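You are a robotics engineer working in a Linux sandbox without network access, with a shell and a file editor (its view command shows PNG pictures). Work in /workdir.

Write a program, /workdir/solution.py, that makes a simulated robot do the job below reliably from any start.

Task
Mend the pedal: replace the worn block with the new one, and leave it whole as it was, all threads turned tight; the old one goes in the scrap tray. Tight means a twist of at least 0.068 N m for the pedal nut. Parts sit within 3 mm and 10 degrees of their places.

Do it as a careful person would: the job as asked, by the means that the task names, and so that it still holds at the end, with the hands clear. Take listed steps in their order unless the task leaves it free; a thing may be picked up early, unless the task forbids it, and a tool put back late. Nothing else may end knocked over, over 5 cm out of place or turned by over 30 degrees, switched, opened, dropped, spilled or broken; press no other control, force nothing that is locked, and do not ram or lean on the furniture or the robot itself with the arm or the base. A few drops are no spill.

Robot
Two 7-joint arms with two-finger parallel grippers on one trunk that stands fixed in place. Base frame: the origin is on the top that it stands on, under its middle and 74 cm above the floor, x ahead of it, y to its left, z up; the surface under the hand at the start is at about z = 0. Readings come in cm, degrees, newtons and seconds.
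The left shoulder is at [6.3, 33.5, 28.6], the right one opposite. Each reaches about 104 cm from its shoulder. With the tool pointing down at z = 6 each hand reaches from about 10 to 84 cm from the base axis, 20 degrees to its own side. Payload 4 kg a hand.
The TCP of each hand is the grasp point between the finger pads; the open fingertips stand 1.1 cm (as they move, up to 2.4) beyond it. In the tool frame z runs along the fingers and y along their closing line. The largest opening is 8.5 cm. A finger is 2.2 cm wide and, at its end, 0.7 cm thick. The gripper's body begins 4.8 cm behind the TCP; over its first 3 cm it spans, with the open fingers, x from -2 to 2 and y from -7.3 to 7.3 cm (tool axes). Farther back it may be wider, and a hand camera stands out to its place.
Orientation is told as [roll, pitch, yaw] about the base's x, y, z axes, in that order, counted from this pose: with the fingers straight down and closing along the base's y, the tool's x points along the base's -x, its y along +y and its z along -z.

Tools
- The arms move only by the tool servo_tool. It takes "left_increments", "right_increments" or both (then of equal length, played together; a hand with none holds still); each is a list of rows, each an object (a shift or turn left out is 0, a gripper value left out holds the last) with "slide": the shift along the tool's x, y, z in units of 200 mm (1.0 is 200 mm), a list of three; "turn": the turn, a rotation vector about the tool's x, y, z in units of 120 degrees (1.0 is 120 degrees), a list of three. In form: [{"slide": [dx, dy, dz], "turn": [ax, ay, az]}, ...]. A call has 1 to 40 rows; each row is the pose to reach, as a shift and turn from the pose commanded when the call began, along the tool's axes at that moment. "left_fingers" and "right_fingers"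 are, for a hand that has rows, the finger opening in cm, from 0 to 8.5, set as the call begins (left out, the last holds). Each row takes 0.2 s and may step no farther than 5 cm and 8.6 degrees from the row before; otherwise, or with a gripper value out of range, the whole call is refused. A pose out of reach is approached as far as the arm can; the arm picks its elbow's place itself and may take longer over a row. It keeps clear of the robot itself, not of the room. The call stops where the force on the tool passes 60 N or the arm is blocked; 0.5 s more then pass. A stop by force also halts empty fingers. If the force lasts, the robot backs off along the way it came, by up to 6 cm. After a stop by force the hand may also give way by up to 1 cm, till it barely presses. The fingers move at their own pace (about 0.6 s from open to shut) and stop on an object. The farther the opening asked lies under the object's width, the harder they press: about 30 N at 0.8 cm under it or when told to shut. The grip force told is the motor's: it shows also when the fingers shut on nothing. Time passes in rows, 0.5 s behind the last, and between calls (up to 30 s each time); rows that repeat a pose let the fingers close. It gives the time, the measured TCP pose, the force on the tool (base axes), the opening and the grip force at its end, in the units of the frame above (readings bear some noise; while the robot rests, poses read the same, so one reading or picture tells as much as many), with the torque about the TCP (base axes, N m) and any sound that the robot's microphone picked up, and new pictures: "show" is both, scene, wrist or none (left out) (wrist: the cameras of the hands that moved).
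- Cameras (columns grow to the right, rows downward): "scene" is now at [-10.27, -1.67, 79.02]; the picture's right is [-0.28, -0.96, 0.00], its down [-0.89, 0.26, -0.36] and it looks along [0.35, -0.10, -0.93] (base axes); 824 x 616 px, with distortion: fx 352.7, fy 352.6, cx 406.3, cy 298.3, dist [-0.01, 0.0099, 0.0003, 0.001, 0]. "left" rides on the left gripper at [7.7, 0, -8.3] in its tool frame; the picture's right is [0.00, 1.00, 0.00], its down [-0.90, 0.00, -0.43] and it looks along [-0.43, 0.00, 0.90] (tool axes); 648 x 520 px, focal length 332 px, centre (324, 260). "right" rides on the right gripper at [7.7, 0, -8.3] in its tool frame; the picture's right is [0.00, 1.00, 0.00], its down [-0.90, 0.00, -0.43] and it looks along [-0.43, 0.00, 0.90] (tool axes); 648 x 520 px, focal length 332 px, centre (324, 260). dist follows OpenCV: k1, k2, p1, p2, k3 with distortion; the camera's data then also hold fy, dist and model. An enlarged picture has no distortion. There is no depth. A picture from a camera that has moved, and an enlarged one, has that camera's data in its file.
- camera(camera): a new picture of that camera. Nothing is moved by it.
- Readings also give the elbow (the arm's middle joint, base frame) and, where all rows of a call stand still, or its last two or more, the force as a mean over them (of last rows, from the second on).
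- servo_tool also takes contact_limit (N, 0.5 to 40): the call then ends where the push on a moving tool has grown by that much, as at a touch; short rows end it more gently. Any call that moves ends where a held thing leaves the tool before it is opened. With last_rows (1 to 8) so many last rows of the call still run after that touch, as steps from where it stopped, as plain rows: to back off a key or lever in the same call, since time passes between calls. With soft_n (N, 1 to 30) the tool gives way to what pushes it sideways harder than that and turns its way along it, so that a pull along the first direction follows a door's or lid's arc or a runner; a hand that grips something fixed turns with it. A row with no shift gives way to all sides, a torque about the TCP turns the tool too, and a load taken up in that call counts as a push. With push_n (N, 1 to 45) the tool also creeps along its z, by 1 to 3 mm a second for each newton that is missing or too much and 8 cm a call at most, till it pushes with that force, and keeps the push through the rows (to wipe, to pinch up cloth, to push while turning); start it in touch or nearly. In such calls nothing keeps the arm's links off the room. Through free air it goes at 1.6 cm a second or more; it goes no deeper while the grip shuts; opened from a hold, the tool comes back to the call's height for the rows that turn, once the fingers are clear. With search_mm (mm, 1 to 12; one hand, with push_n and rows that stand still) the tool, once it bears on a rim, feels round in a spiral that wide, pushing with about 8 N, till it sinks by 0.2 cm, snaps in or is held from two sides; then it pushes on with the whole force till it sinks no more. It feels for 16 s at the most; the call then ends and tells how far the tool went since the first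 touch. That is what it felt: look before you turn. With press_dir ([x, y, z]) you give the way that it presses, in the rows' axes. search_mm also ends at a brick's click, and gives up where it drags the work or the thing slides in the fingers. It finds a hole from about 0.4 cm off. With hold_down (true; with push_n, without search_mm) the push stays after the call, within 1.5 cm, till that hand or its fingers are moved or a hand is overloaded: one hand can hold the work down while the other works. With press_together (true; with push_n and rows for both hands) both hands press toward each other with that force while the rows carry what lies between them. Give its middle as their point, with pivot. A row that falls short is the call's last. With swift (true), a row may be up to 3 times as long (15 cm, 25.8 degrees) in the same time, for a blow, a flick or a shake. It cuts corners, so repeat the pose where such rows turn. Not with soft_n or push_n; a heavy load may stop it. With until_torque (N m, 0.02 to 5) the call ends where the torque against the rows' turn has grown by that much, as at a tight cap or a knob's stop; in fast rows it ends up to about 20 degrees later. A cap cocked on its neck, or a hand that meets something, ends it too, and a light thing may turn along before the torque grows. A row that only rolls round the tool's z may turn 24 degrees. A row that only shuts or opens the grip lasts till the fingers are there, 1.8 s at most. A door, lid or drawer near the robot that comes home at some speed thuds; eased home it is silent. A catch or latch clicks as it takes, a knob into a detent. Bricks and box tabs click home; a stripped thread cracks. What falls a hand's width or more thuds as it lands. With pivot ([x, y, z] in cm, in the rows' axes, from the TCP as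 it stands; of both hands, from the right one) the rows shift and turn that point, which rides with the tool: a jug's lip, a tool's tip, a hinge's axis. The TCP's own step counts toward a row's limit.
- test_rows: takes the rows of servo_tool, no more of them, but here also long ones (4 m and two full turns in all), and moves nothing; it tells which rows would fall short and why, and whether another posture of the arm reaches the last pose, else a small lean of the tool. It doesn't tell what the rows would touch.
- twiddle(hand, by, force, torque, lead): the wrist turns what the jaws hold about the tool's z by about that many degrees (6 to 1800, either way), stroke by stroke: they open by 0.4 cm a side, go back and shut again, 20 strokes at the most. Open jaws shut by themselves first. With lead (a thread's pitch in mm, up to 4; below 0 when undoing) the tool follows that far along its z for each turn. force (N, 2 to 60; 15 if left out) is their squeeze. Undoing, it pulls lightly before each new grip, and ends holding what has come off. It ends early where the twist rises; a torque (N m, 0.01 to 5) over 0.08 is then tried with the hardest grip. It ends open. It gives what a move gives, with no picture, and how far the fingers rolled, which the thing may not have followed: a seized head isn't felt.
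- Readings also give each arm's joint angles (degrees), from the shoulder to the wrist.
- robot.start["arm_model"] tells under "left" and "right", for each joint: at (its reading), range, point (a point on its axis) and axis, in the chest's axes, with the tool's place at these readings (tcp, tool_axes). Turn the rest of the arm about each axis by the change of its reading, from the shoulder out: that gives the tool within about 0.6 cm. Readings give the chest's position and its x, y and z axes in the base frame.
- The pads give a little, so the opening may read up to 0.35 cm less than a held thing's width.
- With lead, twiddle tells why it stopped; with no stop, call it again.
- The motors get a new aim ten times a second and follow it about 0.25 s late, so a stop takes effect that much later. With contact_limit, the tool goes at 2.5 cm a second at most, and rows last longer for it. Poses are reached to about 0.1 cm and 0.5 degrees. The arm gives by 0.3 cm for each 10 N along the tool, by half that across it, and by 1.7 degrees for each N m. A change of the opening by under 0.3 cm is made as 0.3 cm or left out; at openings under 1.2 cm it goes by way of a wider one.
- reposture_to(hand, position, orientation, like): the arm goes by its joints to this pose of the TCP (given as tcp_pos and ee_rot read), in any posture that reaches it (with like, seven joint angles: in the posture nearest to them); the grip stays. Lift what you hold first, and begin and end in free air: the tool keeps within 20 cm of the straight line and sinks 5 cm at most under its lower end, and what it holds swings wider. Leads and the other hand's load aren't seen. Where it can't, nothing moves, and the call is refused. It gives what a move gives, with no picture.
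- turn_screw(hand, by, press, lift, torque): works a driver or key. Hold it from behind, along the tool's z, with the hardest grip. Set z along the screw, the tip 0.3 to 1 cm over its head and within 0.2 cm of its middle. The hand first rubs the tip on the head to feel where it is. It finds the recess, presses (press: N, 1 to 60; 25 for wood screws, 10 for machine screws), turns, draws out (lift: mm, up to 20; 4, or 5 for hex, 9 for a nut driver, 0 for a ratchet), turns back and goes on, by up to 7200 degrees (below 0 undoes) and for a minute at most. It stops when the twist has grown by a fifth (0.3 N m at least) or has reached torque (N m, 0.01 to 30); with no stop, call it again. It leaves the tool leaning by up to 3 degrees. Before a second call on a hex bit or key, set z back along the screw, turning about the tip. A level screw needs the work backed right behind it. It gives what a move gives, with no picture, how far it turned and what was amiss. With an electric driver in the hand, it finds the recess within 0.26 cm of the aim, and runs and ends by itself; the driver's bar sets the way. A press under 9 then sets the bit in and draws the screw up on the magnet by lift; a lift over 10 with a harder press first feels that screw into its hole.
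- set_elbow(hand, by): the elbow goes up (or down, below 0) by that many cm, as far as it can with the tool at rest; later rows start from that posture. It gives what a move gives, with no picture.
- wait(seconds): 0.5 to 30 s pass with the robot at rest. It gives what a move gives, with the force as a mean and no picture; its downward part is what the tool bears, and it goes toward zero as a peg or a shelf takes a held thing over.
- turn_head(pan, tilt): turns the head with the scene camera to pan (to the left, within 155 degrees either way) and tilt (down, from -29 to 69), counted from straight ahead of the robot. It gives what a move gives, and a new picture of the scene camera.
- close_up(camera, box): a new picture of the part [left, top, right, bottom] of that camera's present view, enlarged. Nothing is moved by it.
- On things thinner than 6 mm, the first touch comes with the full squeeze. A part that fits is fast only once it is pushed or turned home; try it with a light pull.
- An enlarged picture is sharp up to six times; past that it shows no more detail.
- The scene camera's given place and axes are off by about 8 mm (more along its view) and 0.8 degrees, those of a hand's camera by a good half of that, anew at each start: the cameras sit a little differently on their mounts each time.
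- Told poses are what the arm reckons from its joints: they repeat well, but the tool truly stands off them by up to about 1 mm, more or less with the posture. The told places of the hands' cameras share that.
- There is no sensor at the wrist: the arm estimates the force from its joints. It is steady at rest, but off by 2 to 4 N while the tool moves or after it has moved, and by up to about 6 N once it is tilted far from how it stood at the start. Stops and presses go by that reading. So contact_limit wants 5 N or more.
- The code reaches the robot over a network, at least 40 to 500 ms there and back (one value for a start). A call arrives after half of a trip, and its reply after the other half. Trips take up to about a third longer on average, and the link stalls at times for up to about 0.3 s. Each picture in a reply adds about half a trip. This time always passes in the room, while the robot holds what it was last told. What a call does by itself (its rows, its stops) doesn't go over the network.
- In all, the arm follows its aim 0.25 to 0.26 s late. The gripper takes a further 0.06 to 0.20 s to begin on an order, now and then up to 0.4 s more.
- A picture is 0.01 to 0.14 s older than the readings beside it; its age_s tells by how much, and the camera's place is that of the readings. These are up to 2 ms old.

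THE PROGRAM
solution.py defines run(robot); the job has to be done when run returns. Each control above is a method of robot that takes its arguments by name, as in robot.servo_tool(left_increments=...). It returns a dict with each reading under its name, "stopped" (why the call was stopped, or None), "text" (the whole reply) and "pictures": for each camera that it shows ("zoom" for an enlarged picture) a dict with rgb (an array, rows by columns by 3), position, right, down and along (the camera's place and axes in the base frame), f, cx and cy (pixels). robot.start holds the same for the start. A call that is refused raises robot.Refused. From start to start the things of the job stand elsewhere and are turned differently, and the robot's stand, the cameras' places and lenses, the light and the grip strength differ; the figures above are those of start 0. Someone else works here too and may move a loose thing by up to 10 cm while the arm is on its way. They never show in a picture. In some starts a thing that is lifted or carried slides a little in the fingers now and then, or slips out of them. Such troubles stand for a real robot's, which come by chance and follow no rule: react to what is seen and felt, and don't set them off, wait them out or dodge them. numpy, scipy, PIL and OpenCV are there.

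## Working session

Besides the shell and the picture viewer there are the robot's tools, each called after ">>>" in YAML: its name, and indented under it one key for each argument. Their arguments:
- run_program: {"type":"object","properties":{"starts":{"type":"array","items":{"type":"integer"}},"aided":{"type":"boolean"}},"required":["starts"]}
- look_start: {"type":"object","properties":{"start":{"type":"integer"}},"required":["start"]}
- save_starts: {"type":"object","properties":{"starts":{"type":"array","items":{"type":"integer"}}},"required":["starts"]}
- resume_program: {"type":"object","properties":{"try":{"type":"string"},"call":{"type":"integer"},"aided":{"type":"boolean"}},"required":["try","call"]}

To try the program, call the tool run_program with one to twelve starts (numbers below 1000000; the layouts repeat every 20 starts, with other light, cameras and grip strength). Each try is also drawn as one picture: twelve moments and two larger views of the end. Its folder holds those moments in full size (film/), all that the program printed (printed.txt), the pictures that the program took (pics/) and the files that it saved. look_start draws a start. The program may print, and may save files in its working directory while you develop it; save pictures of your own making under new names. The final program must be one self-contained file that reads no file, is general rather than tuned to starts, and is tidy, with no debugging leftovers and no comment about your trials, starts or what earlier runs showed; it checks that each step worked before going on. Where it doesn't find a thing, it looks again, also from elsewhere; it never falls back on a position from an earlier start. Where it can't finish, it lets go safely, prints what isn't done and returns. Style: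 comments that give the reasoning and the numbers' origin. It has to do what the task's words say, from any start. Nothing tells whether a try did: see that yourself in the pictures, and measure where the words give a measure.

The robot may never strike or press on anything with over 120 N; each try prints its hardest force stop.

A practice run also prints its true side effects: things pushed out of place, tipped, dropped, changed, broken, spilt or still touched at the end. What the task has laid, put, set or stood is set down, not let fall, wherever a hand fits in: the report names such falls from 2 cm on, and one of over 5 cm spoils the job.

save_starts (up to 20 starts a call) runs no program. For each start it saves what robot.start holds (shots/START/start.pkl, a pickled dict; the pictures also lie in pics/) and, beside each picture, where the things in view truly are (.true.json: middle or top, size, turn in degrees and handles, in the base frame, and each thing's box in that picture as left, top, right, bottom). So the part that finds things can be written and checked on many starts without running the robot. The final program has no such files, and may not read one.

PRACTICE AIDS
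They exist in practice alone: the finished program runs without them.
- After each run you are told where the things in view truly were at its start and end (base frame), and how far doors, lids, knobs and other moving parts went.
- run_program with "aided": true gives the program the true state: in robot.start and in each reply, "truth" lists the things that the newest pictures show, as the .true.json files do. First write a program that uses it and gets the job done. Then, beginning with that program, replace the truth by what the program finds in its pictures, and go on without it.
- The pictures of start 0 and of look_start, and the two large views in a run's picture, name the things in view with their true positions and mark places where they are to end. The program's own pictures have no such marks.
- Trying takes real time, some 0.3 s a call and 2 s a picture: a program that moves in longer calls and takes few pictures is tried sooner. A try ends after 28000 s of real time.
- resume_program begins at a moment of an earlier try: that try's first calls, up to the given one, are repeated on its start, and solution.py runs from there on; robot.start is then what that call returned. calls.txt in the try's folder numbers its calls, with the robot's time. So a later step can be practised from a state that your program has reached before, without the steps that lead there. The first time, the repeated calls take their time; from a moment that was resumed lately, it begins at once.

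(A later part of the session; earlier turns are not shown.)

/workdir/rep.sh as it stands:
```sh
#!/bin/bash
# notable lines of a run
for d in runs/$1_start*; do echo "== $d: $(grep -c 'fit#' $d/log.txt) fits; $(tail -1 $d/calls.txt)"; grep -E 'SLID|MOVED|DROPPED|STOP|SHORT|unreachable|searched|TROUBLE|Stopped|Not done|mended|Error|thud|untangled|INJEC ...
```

```bash
cd /workdir && sed -n 401,900p src/d_job.py
```

```text
        here = self.hand.state
        count = max(np.linalg.norm(goal[:2] - here[:2]) / 8, abs(goal[4] - here[4]) / 20)
        route = [here]
        for state in np.linspace(here, goal, int(count) + 2):
            lowest = state[2]
            state[2] = max(lowest, self.pedal[2, 3] + PEDAL_TOP + 2 + max(self.hang(state), tip(0)))
            while state[2] > lowest and wrist_distance(state) > 72.5:
                state[2] -= 0.5
            if np.abs(state - route[-1]).max() > 0.2 and np.abs(state - goal).max() > 0.2:
                route.append(state)
        return route[1:] + [goal]

    def travel(self, goal, fingers=None):
        hand = self.hand
        hand.untangle()
        first, *rest = self.route(goal)
        if rest and fingers is not None and fingers > hand.width + 0.3:     # open only up in the air
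            hand.move(first)
            hand.move(*rest, fingers=fingers)
        else:
            hand.move(first, *rest, fingers=fingers)
        hand.raise_elbow()

    def obstacles(self, *but):
        return np.vstack([walls(body) for body in self.pedal_bodies() + self.loose_bodies(*but)] + [self.leaflet])

    # ------------------------------------------------------------------- picking up, setting down

    def best_grasp(self, name, tried):
        """Room for the hand counts most; then an upright hand, or one that can stand the part up."""
        kind, T, options = KINDS[name], self.lying[name], []
        points = self.obstacles(name)
        if ground_under(kind, T)[2] > self.pedal[2, 3] + PLATE_SEAT - 1:      # on top of the pedal
            points = self.leaflet
        # The corner of a tilted finger would ride over the thin plate.
        for yaw, tilt in product(range(-330, 90, 30), [0] if kind is PLATE else [0, -15, 15, -30, 30]):
            state, squared = grasp(kind, T, yaw, tilt)
            if in_reach(state) and not any(np.allclose(state, option[1]) for option in options):
                room = clearance(state, opening_for(kind), points)
                standing = tipping(kind, T) == 0 or kind is WORN
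                rights = on_end(squared) or turn('z', state[3])[:, 0] @ squared[:3, 2] < 0
                merit = (min(room, 1.2) + 0.2 * min(room, 3) - abs(state[3] - middle_yaw(state)) / 500
                         - (abs(tilt) / 20 if standing else 0.7 * (not rights or tilt != TILTS[0]))
                         - sum(np.abs(state - other)[3:].max() < 10 for other in tried))
                if room > 0:
                    options.append((merit, state, room))
        for _, state, room in sorted(options, key=lambda option: -option[0]):
            over = state + (0, 0, self.over(kind, T, state), 0, 0)
            if self.hand.can_follow(self.route(over) + [state]):
                print('   grasp', name, np.round(state, 1), 'room %.1f' % room)  #dev
                return state
        raise Failed(f'there is no room to grasp the {name}')

    def over(self, kind, T, state):
        """The rise from a grasp that brings the fingertips 1.5 cm over the part."""
        return put(T, kind.body)[:, 2].max() + 1.5 + self.hang(state) - state[2]

    def hold(self, name, T):
        """Notes that the part at T is now in the fingers, whose jaws have centred it."""
        self.held, self.in_hand = name, np.linalg.inv(self.hand.pose) @ T
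        self.in_hand[1, 3] = 0
        self.square = abs(self.upright_tilt()) < (3 if KINDS[name] in (NUT, CAP) else 17)
        self.hand.holding = KINDS[name].width
        self.lying.pop(name, None)
        self.seated.discard(name)

    def hold_nothing(self):
        self.held, self.hand.holding = None, 0

    def close_on(self, name, T):
        """Shuts the fingers on a part at T; tells whether they hold it."""
        kind, hand = KINDS[name], self.hand
        hand.grip(max(kind.width - 1.2, 0))
        DEV.say('closed on ' + name)  #dev
        if abs(hand.width - kind.width) < 0.3:
            self.hold(name, T)
        return bool(self.held)

    def release(self):
        kind = KINDS[self.held]
        self.hold_nothing()
        self.hand.grip(NUT_OPENING if kind is NUT else kind.width + 1)

    def try_grasp(self, name, state):
        """Goes for a loose part; tells whether it is in the hand and lifted."""
        kind, hand = KINDS[name], self.hand
        # Someone may move it meanwhile, so look on arriving and again just over it.
        for farther in (7, 0):
            goal = state + (0, 0, self.over(kind, self.lying[name], state), 0, 0)
            while farther > 0 and wrist_distance(goal + (0, 0, farther, 0, 0)) > 72.5:
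                farther -= 1
            goal[2] += farther
            if hand.width > 8 or np.abs(hand.state - goal)[[0, 1, 3, 4]].max() > 3:
                self.travel(goal, fingers=opening_for(kind))
            else:
                hand.move(goal, fingers=opening_for(kind))
            if not self.see(name):
                return False
            state, T = grasp(kind, self.lying[name], *state[3:])
        ground = ground_under(kind, T)[2]
        hand.move(state + (0, 0, self.over(kind, T, state) - 0.8, 0, 0))
        if kind.height > 5 and on_end(T):
            blocked = hand.feel(state[2], pace=0.5, over=state)
        else:
            # What lies low is taken at a known height over the ground, which the fingertips feel.
            touching = ground + self.hang(state)
            blocked = (hand.feel(touching + 0.7, pace=0.5, over=state) or not hand.feel(touching - 1.5, over=state))
            error = hand.place[2] - touching
            DEV.say('touched ground, error %.2f' % error)  #dev
            T[2, 3] += error
            state[2] += error
            if not blocked and state[2] - hand.place[2] > 0.3:
                hand.move(state)
        if not blocked and self.close_on(name, T):
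            hand.rise(2.5, pace=1)
            return True
        hand.grip(opening_for(kind))
        hand.rise(3, pace=1)
        return False

    def pick_up(self, name):
        """Takes a part from wherever it is: from where it lies, else from its seat."""
        tried = []
        for _ in range(6):
            if name in self.seated or not (name in self.lying or self.search(name)):
                if self.take_off(name):
                    return
                self.seated.discard(name)
            else:
                tried.append(self.best_grasp(name, tried))
                if self.try_grasp(name, tried[-1]):
                    return
        raise Failed(f'the {name} could not be picked up')

    def state_for(self, place, yaw, tilt):
        """The state in which the held part stands on a place, or the fingers do if they reach lower."""
        state = np.array([0, 0, 0, yaw, tilt], float)
        state[:3] = place - ground_under(KINDS[self.held], tool_pose(state) @ self.in_hand)
        state[2] = max(state[2], place[2] + self.hang(state))
        return state

    def putting_tilt(self):
        """The tilt that stands the held part up, or tips it on to its side if it is upside down.
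        A part that was gripped the wrong way round for that is put down as it lay."""
        tilt = self.upright_tilt()
        for way in (0, 90, -90, 180):
            if TILTS[0] - 10 < tilt - way < TILTS[1] + 10 and (way or KINDS[self.held] is not WORN or tilt < 40):
                return np.clip(tilt - way, *TILTS)
        return 0

    def held_at(self, place, yaw):
        """The state for putting the held part on a place, and its body there."""
        state = self.state_for(place, yaw, self.putting_tilt())
        return state, put(tool_pose(state) @ self.in_hand, KINDS[self.held].body)

    def best_spot(self, name, options):
        """The cheapest of these (cost, place, state) where the hand has ample room, else just enough."""
        points, options = self.obstacles(), sorted(options, key=lambda option: option[0])
        room = cache(lambda k: clearance(options[k][2], opening_for(KINDS[name]), points))
        barred = []
        for need, margin in ((2, 3), (1, 3), (0.5, 0)):
            for k, (_, place, state) in enumerate(options):
                if (in_reach(state, -margin) and room(k) > need
                        and not any(np.abs(state - other).max() < 2.5 for other in barred)):
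                    if self.hand.can_follow(self.route(state)):
                        print('   spot for', name, np.round(state, 1), 'need', need)  #dev
                        return place, state[3]
                    barred.append(state)
        raise Failed(f'there is no place to put the {name}')

    def bare_spot(self, name, part_at, marks):
        """Near the pedal, well away from the tall new block, with bare wood under part and fingers."""
        kind, opening = KINDS[name], opening_for(KINDS[name])
        tree = cKDTree(np.vstack([marks] + [outline_of(body) for body in self.loose_bodies()]))
        places = self.grounded(put(self.board, box(np.arange(-10, 10), np.arange(-36, 37), [0])))
        places = places[(tree.query(places[:, :2])[0] > kind.width / 2 + 0.4) & (places[:, 2] < self.board[2, 3] + 0.1)
                        & (np.linalg.norm(places[:, :2] - LEFT_SHOULDER[:2], axis=1) > 16)]
        cost = np.linalg.norm(places - self.pedal[:3, 3], axis=1)
        if 'new block' in self.lying:
            cost += np.maximum(12 - np.linalg.norm(places - self.lying['new block'][:3, 3], axis=1), 0)
        options = []
        for yaw in range(-300, 90, 30):
            state, part = part_at(np.zeros(3), yaw)
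            fingers = put(tool_pose(state), box((-1.1, 1.1), (-opening / 2 - 1, opening / 2 + 1), [tip(opening)]))
            bare = tree.query(places[:, None, :2] + np.vstack([outline_of(part), outline_of(fingers)]))[0].min(1)
            options += [(cost[k] + 10 * max(1.2 - bare[k], 0) + abs(yaw - middle_yaw(places[k])) / 50,
                         places[k], state + (*places[k], 0, 0)) for k in np.flatnonzero(bare > 0.4)]
        return self.best_spot(name, options)

    def spot_aside(self):
        """A place for the held part; as long as the plate is on the pedal, room is kept for it."""
        def plate_at(place, yaw):
            state, T = grasp(PLATE, resting(PLATE, place, yaw), yaw, 0)
            return state, put(T, PLATE_BODY)

        if 'end plate' in self.seated and 'worn block' in self.seated:
            with suppress(Failed):
                kept = resting(PLATE, *self.bare_spot('end plate', plate_at, self.marks))
                kept = put(kept, box(np.arange(-5, 5.1, 0.5), np.arange(-3.5, 3.6, 0.5), [0]))
                return self.bare_spot(self.held, self.held_at, np.vstack([self.marks, kept[:, :2]]))
        return self.bare_spot(self.held, self.held_at, self.marks)

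    def spot_in_tray(self):
        """As near to the tray's middle as the arm can reach."""
        tray, options = self.lying['tray'], []
        for yaw in nearest(heading(tray[:3, 0]), 0, 90) + np.arange(-270, 91, 90):
            state, part = self.held_at(np.zeros(3), yaw)
            for place in put(tray, box(np.arange(-3.5, 4, 0.5), np.arange(-3, 3.5, 0.5), [TRAY_FLOOR])):
                if within(tray, np.subtract(TRAY_INSIDE, 0.7), part + place).all():
                    options.append((np.linalg.norm(place - tray[:3, 3]) + abs(yaw - middle_yaw(place)) / 100,
                                    place, state + (*place, 0, 0)))
        return self.best_spot(self.held, options)

    def set_down(self, place, yaw):
        """Puts the held part down by feel and looks how it lies; tells whether the way was free."""
        name, hand = self.held, self.hand
        self.travel(self.state_for(place, yaw, self.putting_tilt()) + (0, 0, 3.5, 0, 0))
        self.see_held()
        state = self.state_for(place, yaw, self.putting_tilt())
        hand.move(state + (0, 0, 2.5, 0, 0))
        if hand.feel(state[2] + 0.8, pace=0.5, over=state) or not hand.feel(state[2] - 1.2, over=state):
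            hand.rise(2)
            return False
        DEV.say('set down ' + name)  #dev
        kind, T = KINDS[name], hand.pose @ self.in_hand
        self.release()
        self.lying[name] = resting(kind, place, yaw, tipping(kind, T))
        hand.rise(self.over(kind, T, hand.state) + 1, pace=1)
        self.see(name)
        return True

    def put_aside(self):
        for _ in range(3):
            if self.set_down(*self.spot_aside()):
                return
            self.survey()
        raise Failed(f'the {self.held} could not be put down')

    # ------------------------------------------------------------------------------- on the pedal

    def work_yaw(self):
        """The jaws close across the pedal, where there is room for the fingers."""
        return nearest(heading(self.pedal[:3, 0]) - 90, middle_yaw(self.pedal[:3, 3]), 180)

    def hover(self, y, opening=None, yaw=None):
        """Brings the hand and its load over a place on the pedal, and looks where that is now."""
        for _ in range(4):
            state = np.array([*self.on_pedal(y, PEDAL_TOP + 1.5), self.work_yaw() if yaw is None else yaw, 0])
            state[2] += max(self.hang(state), tip(0))
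            self.travel(state, opening)
            if self.see_pedal():
                return
        raise Failed('the pedal does not stay put')

    def take_off(self, name):
        """Takes a part off its seat; tells whether there was one."""
        kind, hand, (y, foot) = KINDS[name], self.hand, self.seats[name]
        if kind is NUT:
            return self.unscrew(name)
        for _ in range(2):
            self.hover(y, kind.width + 1.2)
            T = resting(kind, self.on_pedal(y, foot), self.work_yaw())
            # The fingertips reach past the thin plate, beside the axle's collar.
            state = grasp(kind, T, self.work_yaw(), 0)[0] - (0, 0, 0.3 * (kind is PLATE), 0, 0)
            hand.move(np.array([*state[:2], hand.place[2] - 0.6, *state[3:]]))
            if not hand.feel(state[2], pace=0.5, limit=8, over=state) and self.close_on(name, T):
                hand.rise(ROD_TOP - foot + 1.5, pace=0.6 if kind.height > 5 else 0.25)
                DEV.say('lifted ' + name, name.split()[-1], 'body')  #dev
                return True
            hand.grip(kind.width + 1.2)
        return False

    def on_nut(self, y, foot, yaw):
        """The state for gripping the nut at y whose foot is that high: tips just over its foot."""
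        return np.array([*self.on_pedal(y, foot + 0.08 + tip(1)), yaw, 0])

    def roll_back(self, state):
        """Lets go of a nut, rolls back, and mends the hand's place if it has crept."""
        hand = self.hand
        rise = state[2] - hand.place[2]
        hand.roll(state[3] - hand.yaw, rise if abs(rise) > 0.1 else 0, NUT_OPENING)
        if np.linalg.norm(hand.place - state[:3]) > 0.12 or abs(hand.yaw - state[3]) > 3:
            DEV.say('   back, off %s' % np.round(hand.state - state, 2))  #dev
            hand.move(state + (0, 0, 0.4, 0, 0))
            hand.move(state)

    def nut_is_free(self):
        """A lift of 0.2 cm pulls with 7 N at a nut that holds; the pedal would tip at 10 N."""
        hand = self.hand
        z, force = hand.place[2], hand.force[2]
        hand.play([((0, 0, -0.2), (0, 0, 0))] * 3)
        print('      pull dz %.2f dF %.1f' % (hand.place[2] - z, hand.force[2] - force))  #dev
        if hand.place[2] - z > 0.1 and not hand.feel(hand.place[2] + 0.6):
            return True
        hand.play([((0, 0, 0.2), (0, 0, 0))])
        return False

    def unscrew(self, name):
        """Tells whether there was a nut; if so, it ends in the hand."""
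        hand, y = self.hand, self.seats[name][0]
        self.hover(y, NUT_OPENING)
        # Any yaw will do: the jaws slide round till they meet the flats.
        state = self.on_nut(y, PLATE_TOP, nearest(heading(self.pedal[:3, 0]), middle_yaw(hand.place) - STROKE / 2, 60))
        hand.move(np.array([*state[:2], hand.place[2], *state[3:]]))
        hand.move(state + (0, 0, 1.8, 0, 0))
        if hand.feel(state[2], pace=0.4, limit=8, over=state):
            return False
        for stroke in range(1, 21):
            hand.roll(STROKE, LEAD, fingers=0)
            if not 0.85 < hand.width < 1.25:
                hand.grip(NUT_OPENING)
                return False
            # The rod stands 0.7 over the plate: the first four turns cannot free a nut that was home.
            if stroke * LEAD > 0.4 or name not in self.seated:
                on_rod = resting(NUT, self.on_pedal(y, min(PLATE_TOP + stroke * LEAD, ROD_TOP)), hand.yaw)
                in_hand = np.linalg.inv(hand.pose) @ on_rod
                if self.nut_is_free():
                    DEV.say('   undone in %d' % stroke, 'nut')  #dev
                    self.hold(name, hand.pose @ in_hand)
                    hand.rise(1.5, pace=0.5)
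                    return True
            state[2] += LEAD * (stroke * LEAD < 0.65)
            self.roll_back(state)
        raise Failed(f'the {name} does not come off')

    def offer(self, yaw=None, shift=(0, 0)):
        """Holds the part just over its rod or axle, and gives the height at which the two would
        meet; or None, if the part has slid in the fingers."""
        hand, y = self.hand, self.seats[self.held][0]
        self.hover(y, yaw=yaw)
        if not self.see_held():
            return None
        if yaw is None:
            yaw = self.work_yaw() - np.degrees(np.arctan2(-self.in_hand[1, 0], -self.in_hand[0, 0]))
        aim = self.state_for(self.on_pedal(y, ROD_TOP) + (*shift, 0), yaw, self.upright_tilt())
        aim[2] = self.on_pedal(y, ROD_TOP)[2] + self.in_hand[2, 3]
        hand.move(aim + (0, 0, 1.0, 0, 0))
        hand.move(aim + (0, 0, 0.4, 0, 0))
        return aim[2]

    def slide_on(self):
        """Puts the held part on its seat and lets go; tells whether it went home."""
        hand, name = self.hand, self.held
        top = self.offer()
        if top is None:
            return False
        home = top - ROD_TOP + self.seats[name][1]
        hand.feel(home - 0.5)
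        DEV.say('lowered %s: over home %.2f' % (name, hand.place[2] - home), name.split()[-1], 'body')  #dev
        for _ in range(2):
            if hand.place[2] - home > 0.3:
                # The holes have little play, and rubber doesn't slide down a chamfer by itself.
                # Once the part is on the rod, feeling round would only drag the pedal.
                search = {'search_mm': 4} if top - hand.place[2] < 1 else {}
                down = [float(v) for v in -hand.pose[2, :3]]
                hand.play([((0, 0, 0), (0, 0, 0))] * 2, push_n=6 if search else 10, press_dir=down, **search)
                DEV.say('searched %s: over home %.2f' % (name, hand.place[2] - home), name.split()[-1], 'body')  #dev
                hand.feel(home - 0.5)
        seated = abs(hand.place[2] - home) < 0.3
        if seated and KINDS[name] is CAP:
            hand.follow([hand.state - (0, 0, 1.2, 0, 0)], 0.12, contact_limit=18)   # it snaps in at 12 to 14 N
            seated = 'snap' in hand.reply['text']
        DEV.say('seated %s %s: over home %.2f' % (name, seated, hand.place[2] - home), name.split()[-1], 'body')  #dev
        if not seated:
            hand.rise(top + 1.5 - hand.place[2], pace=0.4)
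            return False
        self.release()
        self.seated.add(name)
        hand.rise(3, pace=1)
        return True

    def start_thread(self):
        """Turns the held nut on its rod under a light push; tells whether it has caught."""
        hand, first = self.hand, 270
        for shift in ((0, 0), (0.15, 0), (-0.15, 0), (0, 0.15), (0, -0.15)):
            top = self.offer(middle_yaw(self.pedal[:3, 3]) + first / 2, shift)
            if top is None:
                break
            hand.feel(top - 0.6)
            DEV.say('   offered nut, sunk %.2f' % (top - hand.place[2]), 'nut')  #dev
            hand.roll(-first, push_n=4, pivot=[float(v) for v in self.in_hand[:3, 3]])
            DEV.say('   started, sunk %.2f' % (top - hand.place[2]), 'nut')  #dev
            if not self.nut_is_free():
                return True
        return False

    def screw_on(self):
        """Screws the held nut down tight; tells whether it is.

        Once the nut stops, its flats prise the jaws apart.  At a squeeze of 20 N or more, on a
        lever of 0.58 cm (a flat's length), that takes at least 0.11 N m; 0.068 are asked for."""
        hand, name, y = self.hand, self.held, self.seats[self.held][0]
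        if not self.start_thread():
            return False
        self.hold_nothing()
        self.seated.add(name)
        for stroke in range(1, 21):
            self.roll_back(self.on_nut(y, PLATE_TOP + 0.05, nearest(hand.yaw, middle_yaw(hand.place) + STROKE / 2, 60)))
            # It takes 6.5 turns in all.  Near the end, short steps keep the jaws from jumping a corner.
            steps = 1 if stroke < 9 else 9
            for step in range(steps):
                hand.roll(-STROKE / steps, -LEAD / steps, fingers=None if step else 0.5)
                if not 0.85 < hand.width < 1.09:
                    break
            DEV.say('   tighten %d/%d twist %.2f grip %.0f' % (stroke, step, hand.twist, hand.reply['right_gripper_force']), 'nut', 'body')  #dev
            if not 0.85 < hand.width < 1.09:
                break
        tight = hand.width >= 1.09
        hand.grip(NUT_OPENING)
        hand.rise(2.5, pace=1)
        # A nut that has jammed on a crossed thread stands higher.
        if tight and abs(self.touch_top(y, PLATE_TOP + NUT.height)) < 0.2:
            return True
        self.seated.discard(name)
        self.unscrew(name)
        return False

    # ----------------------------------------------------------------------------------- in order

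    def back_off(self):
        """Lifts the hand clear of whatever it was doing."""
        hand = self.hand
        if not self.held and hand.width < 4:
            hand.grip(hand.width + 0.8)
        hand.feel(max(hand.place[2] + 1, self.pedal[2, 3] + PEDAL_TOP + 2 + self.hang(hand.state)), pace=0.5, limit=10)

    def persist(self, step, name):
        """Repeats a step till it tells that it has worked; a part that slips away is looked for."""
        failures = 0
        for _ in range(12):
            try:
                if failures:
                    self.back_off()
                if step(name):
                    return
            except Dropped:
                DEV.say('DROPPED ' + name)  #dev
                self.hold_nothing()
                self.hand.rest()
            except (Failed, self.robot.Refused):
                DEV.trouble()  #dev
                failures += 1
                if failures == 3:
                    raise
        raise Failed(f'the {name} cannot be got to its place')

    def in_tray(self, name):
        return within(self.lying['tray'], TRAY_INSIDE, put(self.lying[name], KINDS[name].body)).all()

    def strip(self, name):
        self.survey()
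        if not self.held:
            self.pick_up(name)
        self.put_aside()
        return True

    def scrap(self, name):
        self.survey()
        if not self.held:
            if name not in self.seated and (name in self.lying and self.see(name) or self.search(name)):
                if self.in_tray(name):
                    return True
            self.pick_up(name)
        place, yaw = self.spot_in_tray()
        self.travel(self.held_at(place + (0, 0, 10), yaw)[0])
        return self.see('tray') and self.set_down(*self.spot_in_tray()) and name in self.lying and self.in_tray(name)

    def refit(self, name):
        if not self.held:
            self.pick_up(name)
        if self.see_held() and (self.screw_on() if KINDS[name] is NUT else self.slide_on()):
            return True
        # Whatever was amiss, a fresh grip from the board is the cure.
        if self.held:
            self.put_aside()
        return False

    def inspect(self):
        """A last look at the pedal: the cap and both nuts have to sit where they sat at first."""
        self.hover(0, 8.5)
        view = self.look(put(self.pedal, FRAME_BODY[FRAME_BODY[:, 2] > PLATE_TOP] * (1.3, 1.2, 1)))
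        for name in ('first nut', 'second nut', 'cap'):
            kind, seat = KINDS[name], self.on_pedal(*self.seats[name])
            result = fit([view], kind, sweep(view, kind, all_yaws(kind, seat, 0), (0.2, 0.2, 0)), (0.2, 0.2, 0.05, 1, 1, 10))
            if result.quality < GOOD_FIT or np.linalg.norm(result.pose[:3, 3] - seat) > 0.3:
                raise Failed(f'the {name} is not seen on its seat')

    def do(self):
        self.spot_pedal()
        self.park_left_hand()
        if not any(self.calibrate() for _ in range(3)):
            raise Failed('the pedal could not be measured')
        while self.to_do:
            step, name = self.to_do[0]
            self.persist(step, name)
            del self.to_do[0]
        self.inspect()
        self.persist(self.scrap, 'worn block')      # it has to be there still
        self.overview()
```

```bash
cd /workdir && sed -n 900,1000p src/d_job.py; ./rep.sh 027 200 40; ls runs | tail -30
```

```text
    def give_up(self):
        """Sets down what is held, if need be just where the hand is, and lifts the hand clear."""
        hand = self.hand
        with suppress(Failed, self.robot.Refused):
            self.back_off()
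            if self.held:
                self.put_aside()
        with suppress(Failed, self.robot.Refused):
            if self.held:
                hand.feel(self.hang(hand.state) - 0.5, pace=0.3)
                self.release()
        self.hold_nothing()
        self.back_off()


def run(robot):
    job = Job(robot)
    try:
        job.do()
        print('The pedal is mended.')
    except (Failed, robot.Refused) as failure:
        DEV.trouble()  #dev
        print(f'Stopped: {failure}.')
        print('Not done: ' + ', '.join([f'{step.__name__} the {name}' for step, name in job.to_do] + ['the last check.']))
        if job.pedal is not None:
            with suppress(robot.Refused):
                job.give_up()
    DEV.end()  #dev
== runs/027_start17:  fits; 457 1004.0 s camera
== runs/027_start18:  fits; 470 1013.2 s servo_tool
== runs/027_start6:  fits; 450 876.2 s camera
== runs/027_start7:  fits; 539 1053.1 s servo_tool
018_start6
019_start0
019_start2
019_start4
019_start6
020_start0
020_start6
021_start0
022_start0
023_start1
023_start2
023_start3
023_start4
023_start5
023_start6
024_start1
024_start3
025_start1
026_start1
026_start14
026_start17
026_start18
026_start4
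026_start6
026_start7
026_start9
027_start17
027_start18
027_start6
027_start7grep: runs/027_start17/log.txt: No such file or directory
grep: runs/027_start17/log.txt: No such file or directory
grep: runs/027_start18/log.txt: No such file or directory
grep: runs/027_start18/log.txt: No such file or directory
grep: runs/027_start6/log.txt: No such file or directory
grep: runs/027_start6/log.txt: No such file or directory
grep: runs/027_start7/log.txt: No such file or directory
grep: runs/027_start7/log.txt: No such file or directory
```

```bash
cd /workdir && for s in 7 18 6 17; do echo == $s; grep -n -E 'cap|HEARD|SHORT|TROUBLE|Stopped' runs/027_start$s/printed.txt | tail -22 | cut -c1-220; done
```

```text
== 7
300:   HEARD ['heard: pop']
301:[ 991.9] lifted cap: p [23.75 18.12 18.52] yaw -90.6 tilt -0.2 w 2.56 F [-1.3 -0.2 -0.1] el [20.5, -10.79, 61.19]  pedal cap [23.8, 18.1, 16.3] y-82 t1 | pedal body [23.7, 18.0, 7.5] y-91 t0
303:      in hand [-0.02  0.    2.68] rot [-0.3  0.2 -0.3] -> [0.11 0.   2.72] rot [-0.3  0.2 -0.3] q 0.45 truth pedal cap foot~[-0.01  0.04  2.92] t1 (hand tilt -0)
305:   SLIDSEEN cap [-0.1  -0.    2.96] rot [ -0.2 -10.2  -0.3] q 0.91 after 0.45 pedal cap foot~[-0.01  0.04  2.92] t1 (hand tilt -0)
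306:   spot for cap [  26.7   34.8    3.9 -150.    10.2] need 2
308:      in hand [-0.1  -0.    2.96] rot [ -0.2 -10.2  -0.3] -> [-0.14  0.01  2.97] rot [ -0.2 -10.2  -0.3] q 0.93 truth pedal cap foot~[-0.02  0.03  2.93] t11 (hand tilt 10)
309:[1004.2] set down cap: p [26.78 34.88  3.99] yaw -149.9 tilt 10.2 w 2.56 F [-1.3  0.1 -0.2] el [16.51, 3.67, 46.42]  
313:      truth pedal cap [27.1, 35.1, 1.6] y-136 t0
314:   grasp cap [ 27.1  35.1   3.7 -28.7   0. ] room 3.1
318:      truth pedal cap [27.1, 35.1, 1.6] y-136 t0
322:      truth pedal cap [27.1, 35.1, 1.6] y-136 t0
325:[1031.4] closed on cap: p [27.11 35.08  3.72] yaw -29.0 tilt 0.0 w 2.60 F [-2.1 -0.4 -0.3] el [21.51, 4.49, 39.6]  
327:      in hand [-0.04  0.    2.74] rot [0.  0.  0.3] -> [0.02 0.01 2.81] rot [0.  0.  0.3] q 0.87 truth pedal cap foot~[-0.02  0.03  2.79] t0 (hand tilt 0)
331:      in hand [0.02 0.01 2.81] rot [0.  0.  0.3] -> [-0.03  0.01  2.86] rot [0.  0.  0.3] q 0.96 truth pedal cap foot~[0.03 0.03 2.86] t0 (hand tilt 0)
332:[1044.0] lowered cap: over home 0.05: p [23.69 18.06 16.47] yaw -91.1 tilt -0.4 w 2.60 F [-1.1 -0.4  1.2] el [18.62, -9.5, 61.21]  pedal cap [23.7, 18.1, 14.3] y164 t0 | pedal body [23.7, 18.0, 7.5] y-91 t0
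333:   HEARD ['heard: snap']
334:[1046.6] seated cap True: over home -0.17: p [23.74 18.04 16.25] yaw -91.1 tilt -0.0 w 2.60 F [-2.7 -4.6 16.4] el [18.79, -9.61, 61.2]  pedal cap [23.8, 18.0, 14.2] y164 t0 | pedal body [23.7, 18.0, 7.5] y-91 t0
335:[1049.8] SHORT of [ 23.7  18.   19.2 -91.2  -0. ]: p [23.69 18.11 18.29] yaw -91.1 tilt 0.1 w 3.56 F [-0.5 -0.5  0.2] el [18.5, -10.3, 61.79]  
337:   TROUBLE move <- rise <- slide_on <- refit <- persist <run_path>.Failed: the arm did not get where it was sent
338:   TROUBLE move <- rise <- slide_on <- refit <- persist <- do <- run <run_path>.Failed: the arm did not get where it was sent
339:Stopped: the arm did not get where it was sent.
340:Not done: refit the cap, the last check.
== 18
249:      in hand [-0.03 -0.    2.87] rot [ 0.5  0.  -0.2] -> [-0.01  0.02  2.92] rot [ 0.5  0.  -0.2] q 0.91 truth pedal cap foot~[-0.03 -0.01  2.92] t1 (hand tilt 0)
253:      in hand [-0.01  0.02  2.92] rot [ 0.5  0.  -0.2] -> [-0.06 -0.05  2.9 ] rot [ 0.3  0.  -0.2] q 0.91 truth pedal cap foot~[-0.04 -0.03  2.92] t1 (hand tilt 0)
254:[ 979.9] lowered cap: over home 0.10: p [23.4  13.1  16.57] yaw -90.0 tilt -0.3 w 2.58 F [-0.6  1.   0.3] el [21.69, -14.2, 62.8]  pedal cap [23.4, 13.1, 14.4] y-90 t1 | pedal body [23.4, 13.0, 7.5] y-90 t0
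255:   SLID cap [ 0.01 -0.01  2.17] t1 -> [-0.08 -0.01  1.85] t0 at 982.5 (held 11.4 s)
256:   HEARD ['heard: snap']
257:[ 982.5] seated cap True: over home -0.42: p [23.41 13.18 16.05] yaw -90.0 tilt -0.1 w 2.58 F [-1.8 -2.1 10.1] el [21.91, -13.99, 62.59]  pedal cap [23.4, 13.1, 14.2] y-90 t0 | pedal body [23.4, 13.1, 7.5] y-90 t0
258:[ 985.6] SHORT of [ 23.4  13.2  19.  -90.   -0.1]: p [23.39 13.19 18.37] yaw -90.0 tilt -0.1 w 3.60 F [ 0.5  1.  -2.8] el [21.42, -14.89, 63.29]  
260:   TROUBLE move <- rise <- slide_on <- refit <- persist <run_path>.Failed: the arm did not get where it was sent
263:[ 993.0] closed on cap: p [23.39 13.01 16.36] yaw -90.0 tilt 0.0 w 2.58 F [ 1.9  0.8 -0.9] el [21.7, -14.3, 62.81]  
264:   HEARD ['heard: pop']
265:[ 995.5] lifted cap: p [23.35 13.07 18.6 ] yaw -90.3 tilt 0.2 w 2.58 F [-1.7  1.  -3. ] el [21.3, -15.11, 63.51]  pedal cap [23.3, 13.2, 16.4] y-90 t1 | pedal body [23.4, 13.1, 7.5] y-90 t0
267:      in hand [0.07 0.   2.79] rot [ 0.2 -0.   0.3] -> [ 0.09 -0.02  2.84] rot [ 0.2 -0.   0.3] q 0.98 truth pedal cap foot~[ 0.02 -0.04  2.9 ] t1 (hand tilt 0)
271:      in hand [ 0.09 -0.02  2.84] rot [ 0.2 -0.   0.3] -> [ 0.03 -0.02  2.84] rot [0.2 0.  0.3] q 0.93 truth pedal cap foot~[ 0.08 -0.03  2.85] t0 (hand tilt -0)
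272:[1003.9] lowered cap: over home 0.08: p [23.41 13.   16.48] yaw -90.3 tilt 0.2 w 2.58 F [ 0.2  0.4 -0.8] el [21.79, -14.41, 62.9]  pedal cap [23.4, 13.1, 14.3] y-90 t1 | pedal body [23.4, 13.1, 7.5] y-90 t0
273:   SLID cap [ 0.09 -0.    2.18] t1 -> [-0.03  0.02  1.73] t0 at 1006.6 (held 11.1 s)
274:   HEARD ['heard: snap']
275:[1006.6] seated cap True: over home -0.47: p [23.37 13.12 15.93] yaw -90.3 tilt 0.2 w 2.58 F [ 0.7 -0.8 11. ] el [21.61, -14.1, 62.81]  pedal cap [23.4, 13.1, 14.2] y-90 t0 | pedal body [23.4, 13.1, 7.5] y-90 t0
276:[1009.9] SHORT of [ 23.4  13.1  18.9 -90.3   0.3]: p [23.34 13.09 18.25] yaw -90.3 tilt 0.1 w 3.60 F [-0.2  0.4 -3.1] el [21.28, -14.99, 63.42]  
278:   TROUBLE move <- rise <- slide_on <- refit <- persist <run_path>.Failed: the arm did not get where it was sent
279:   TROUBLE move <- rise <- slide_on <- refit <- persist <- do <- run <run_path>.Failed: the arm did not get where it was sent
280:Stopped: the arm did not get where it was sent.
281:Not done: refit the cap, the last check.
== 6
34:[  56.4] closed on cap: p [18.52 -1.92 16.35] yaw -89.5 tilt -0.1 w 2.60 F [-1.5  2.4 -1. ] el [13.82, -24.1, 69.0]  
35:   HEARD ['heard: pop']
36:[  58.8] lifted cap: p [18.47 -1.94 18.59] yaw -89.5 tilt -0.2 w 2.60 F [-1.7  0.9  0.2] el [12.73, -25.49, 69.39]  pedal cap [18.5, -2.0, 16.5] y-90 t1 | pedal body [18.5, -2.0, 7.5] y-90 t0
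38:   spot for cap [ 1.69e+01  1.70e+01  3.80e+00 -1.50e+02 -1.00e-01] need 2
40:      in hand [-0.03 -0.    2.81] rot [-0.3  0.1  0.1] -> [-0.08  0.03  2.84] rot [-0.3  0.1  0.1] q 0.85 truth pedal cap foot~[-0.06  0.05  2.78] t0 (hand tilt 0)
41:[  70.5] set down cap: p [16.88 16.99  3.73] yaw -150.0 tilt -0.6 w 2.60 F [-1.7  1.3  1. ] el [14.4, -3.92, 57.81]  
45:      truth pedal cap [16.7, 17.0, 1.6] y-150 t0
224:   grasp cap [ 16.8  17.    3.7 -89.2   0. ] room 5.9
228:      truth pedal cap [16.8, 17.0, 1.6] y-150 t0
232:      truth pedal cap [16.8, 17.0, 1.6] y-150 t0
234:[ 849.1] closed on cap: p [16.94 17.03  3.7 ] yaw -87.1 tilt 0.2 w 2.56 F [ 0.3  1.1 -0.3] el [25.69, -6.09, 54.21]  
236:      in hand [-0.    0.    2.76] rot [ 0.1 -0.2 -0.1] -> [ 0.01 -0.    2.81] rot [ 0.1 -0.2 -0.1] q 0.91 truth pedal cap foot~[-0.04  0.01  2.81] t0 (hand tilt 0)
240:      in hand [ 0.01 -0.    2.81] rot [ 0.1 -0.2 -0.1] -> [-0.    0.02  2.83] rot [ 0.1 -0.2 -0.1] q 1.00 truth pedal cap foot~[-0.02 -0.05  2.75] t1 (hand tilt -0)
241:[ 861.1] lowered cap: over home 0.04: p [18.7  -1.86 16.41] yaw -90.0 tilt 0.5 w 2.56 F [-1.8  0.2  1.5] el [21.11, -26.4, 67.29]  pedal cap [18.7, -1.9, 14.3] y-153 t0 | pedal body [18.7, -1.9, 7.5] y-90 t0
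242:   HEARD ['heard: snap']
243:[ 863.3] seated cap True: over home -0.06: p [18.73 -1.88 16.31] yaw -90.0 tilt 0.4 w 2.56 F [-2.3  1.1  1.7] el [21.29, -26.29, 67.2]  pedal cap [18.7, -1.9, 14.2] y-153 t0 | pedal body [18.7, -1.9, 7.5] y-90 t0
== 17
32:[  56.1] closed on cap: p [28.51  3.04 16.31] yaw -89.9 tilt -0.2 w 2.60 F [-0.6  0.3 -0.1] el [19.01, -19.9, 66.39]  
33:   HEARD ['heard: pop']
34:[  58.8] lifted cap: p [28.57  3.02 18.5 ] yaw -89.9 tilt -0.2 w 2.60 F [ 0.2  0.6 -1.4] el [17.9, -20.72, 66.99]  pedal cap [28.5, 3.0, 16.4] y-90 t0 | pedal body [28.5, 3.0, 7.5] y-90 t0
36:   spot for cap [ 24.   29.1   2.8 -90.   -0.2] need 2
38:      in hand [-0.01 -0.    2.78] rot [0.  0.2 0.3] -> [-0.08 -0.05  2.81] rot [-0.   0.2  0.3] q 0.93 truth pedal cap foot~[-0.   -0.07  2.73] t0 (hand tilt -0)
39:[  73.5] set down cap: p [24.08 29.14  2.81] yaw -89.9 tilt -0.1 w 2.60 F [0.6 1.5 0.4] el [19.81, 1.59, 48.19]  
43:      truth pedal cap [24.1, 29.1, 0.7] y-90 t0
85:[ 387.6] SHORT of [  30.5   30.9    5.4 -120.   -14.3]: p [30.3  30.56  5.62] yaw -120.2 tilt -9.5 w 1.00 F [ 0.5 -0.6  0.7] el [22.1, 5.6, 33.61]  
87:   TROUBLE move <- set_down <- put_aside <- strip <- persist <run_path>.Failed: the arm did not get where it was sent
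238:   grasp cap [  24.1   29.1    2.8 -120.2    0. ] room 8.4
242:      truth pedal cap [24.1, 29.1, 0.7] y-90 t0
246:      truth pedal cap [24.1, 29.1, 0.7] y-90 t0
248:[ 971.6] closed on cap: p [24.1  29.08  2.76] yaw -119.7 tilt -0.0 w 2.56 F [-0.4 -0.5  0. ] el [21.0, 1.2, 48.01]  
250:      in hand [ 0.01 -0.    2.74] rot [-0.2  0.   0.2] -> [-0.04 -0.    2.78] rot [-0.2 -0.   0.2] q 1.00 truth pedal cap foot~[-0.05  0.02  2.72] t0 (hand tilt -0)
254:      in hand [-0.04 -0.    2.78] rot [-0.2 -0.   0.2] -> [-0.01 -0.01  2.78] rot [-0.2  0.   0.2] q 0.98 truth pedal cap foot~[ 0.06 -0.04  2.76] t0 (hand tilt 0)
255:[ 986.8] lowered cap: over home 0.08: p [28.53  3.05 16.39] yaw -91.1 tilt 0.1 w 2.56 F [ 1.  -1.9  0.3] el [21.41, -21.32, 66.0]  pedal cap [28.5, 3.0, 14.3] y-61 t0 | pedal body [28.5, 3.0, 7.5] y-90 t0
256:   HEARD ['heard: snap']
257:[ 989.5] seated cap True: over home -0.03: p [28.47  3.02 16.28] yaw -91.1 tilt 0.1 w 2.56 F [ 0.4 -1.4  0.9] el [21.19, -21.19, 66.01]  pedal cap [28.5, 3.0, 14.2] y-61 t0 | pedal body [28.5, 3.0, 7.5] y-90 t0
```

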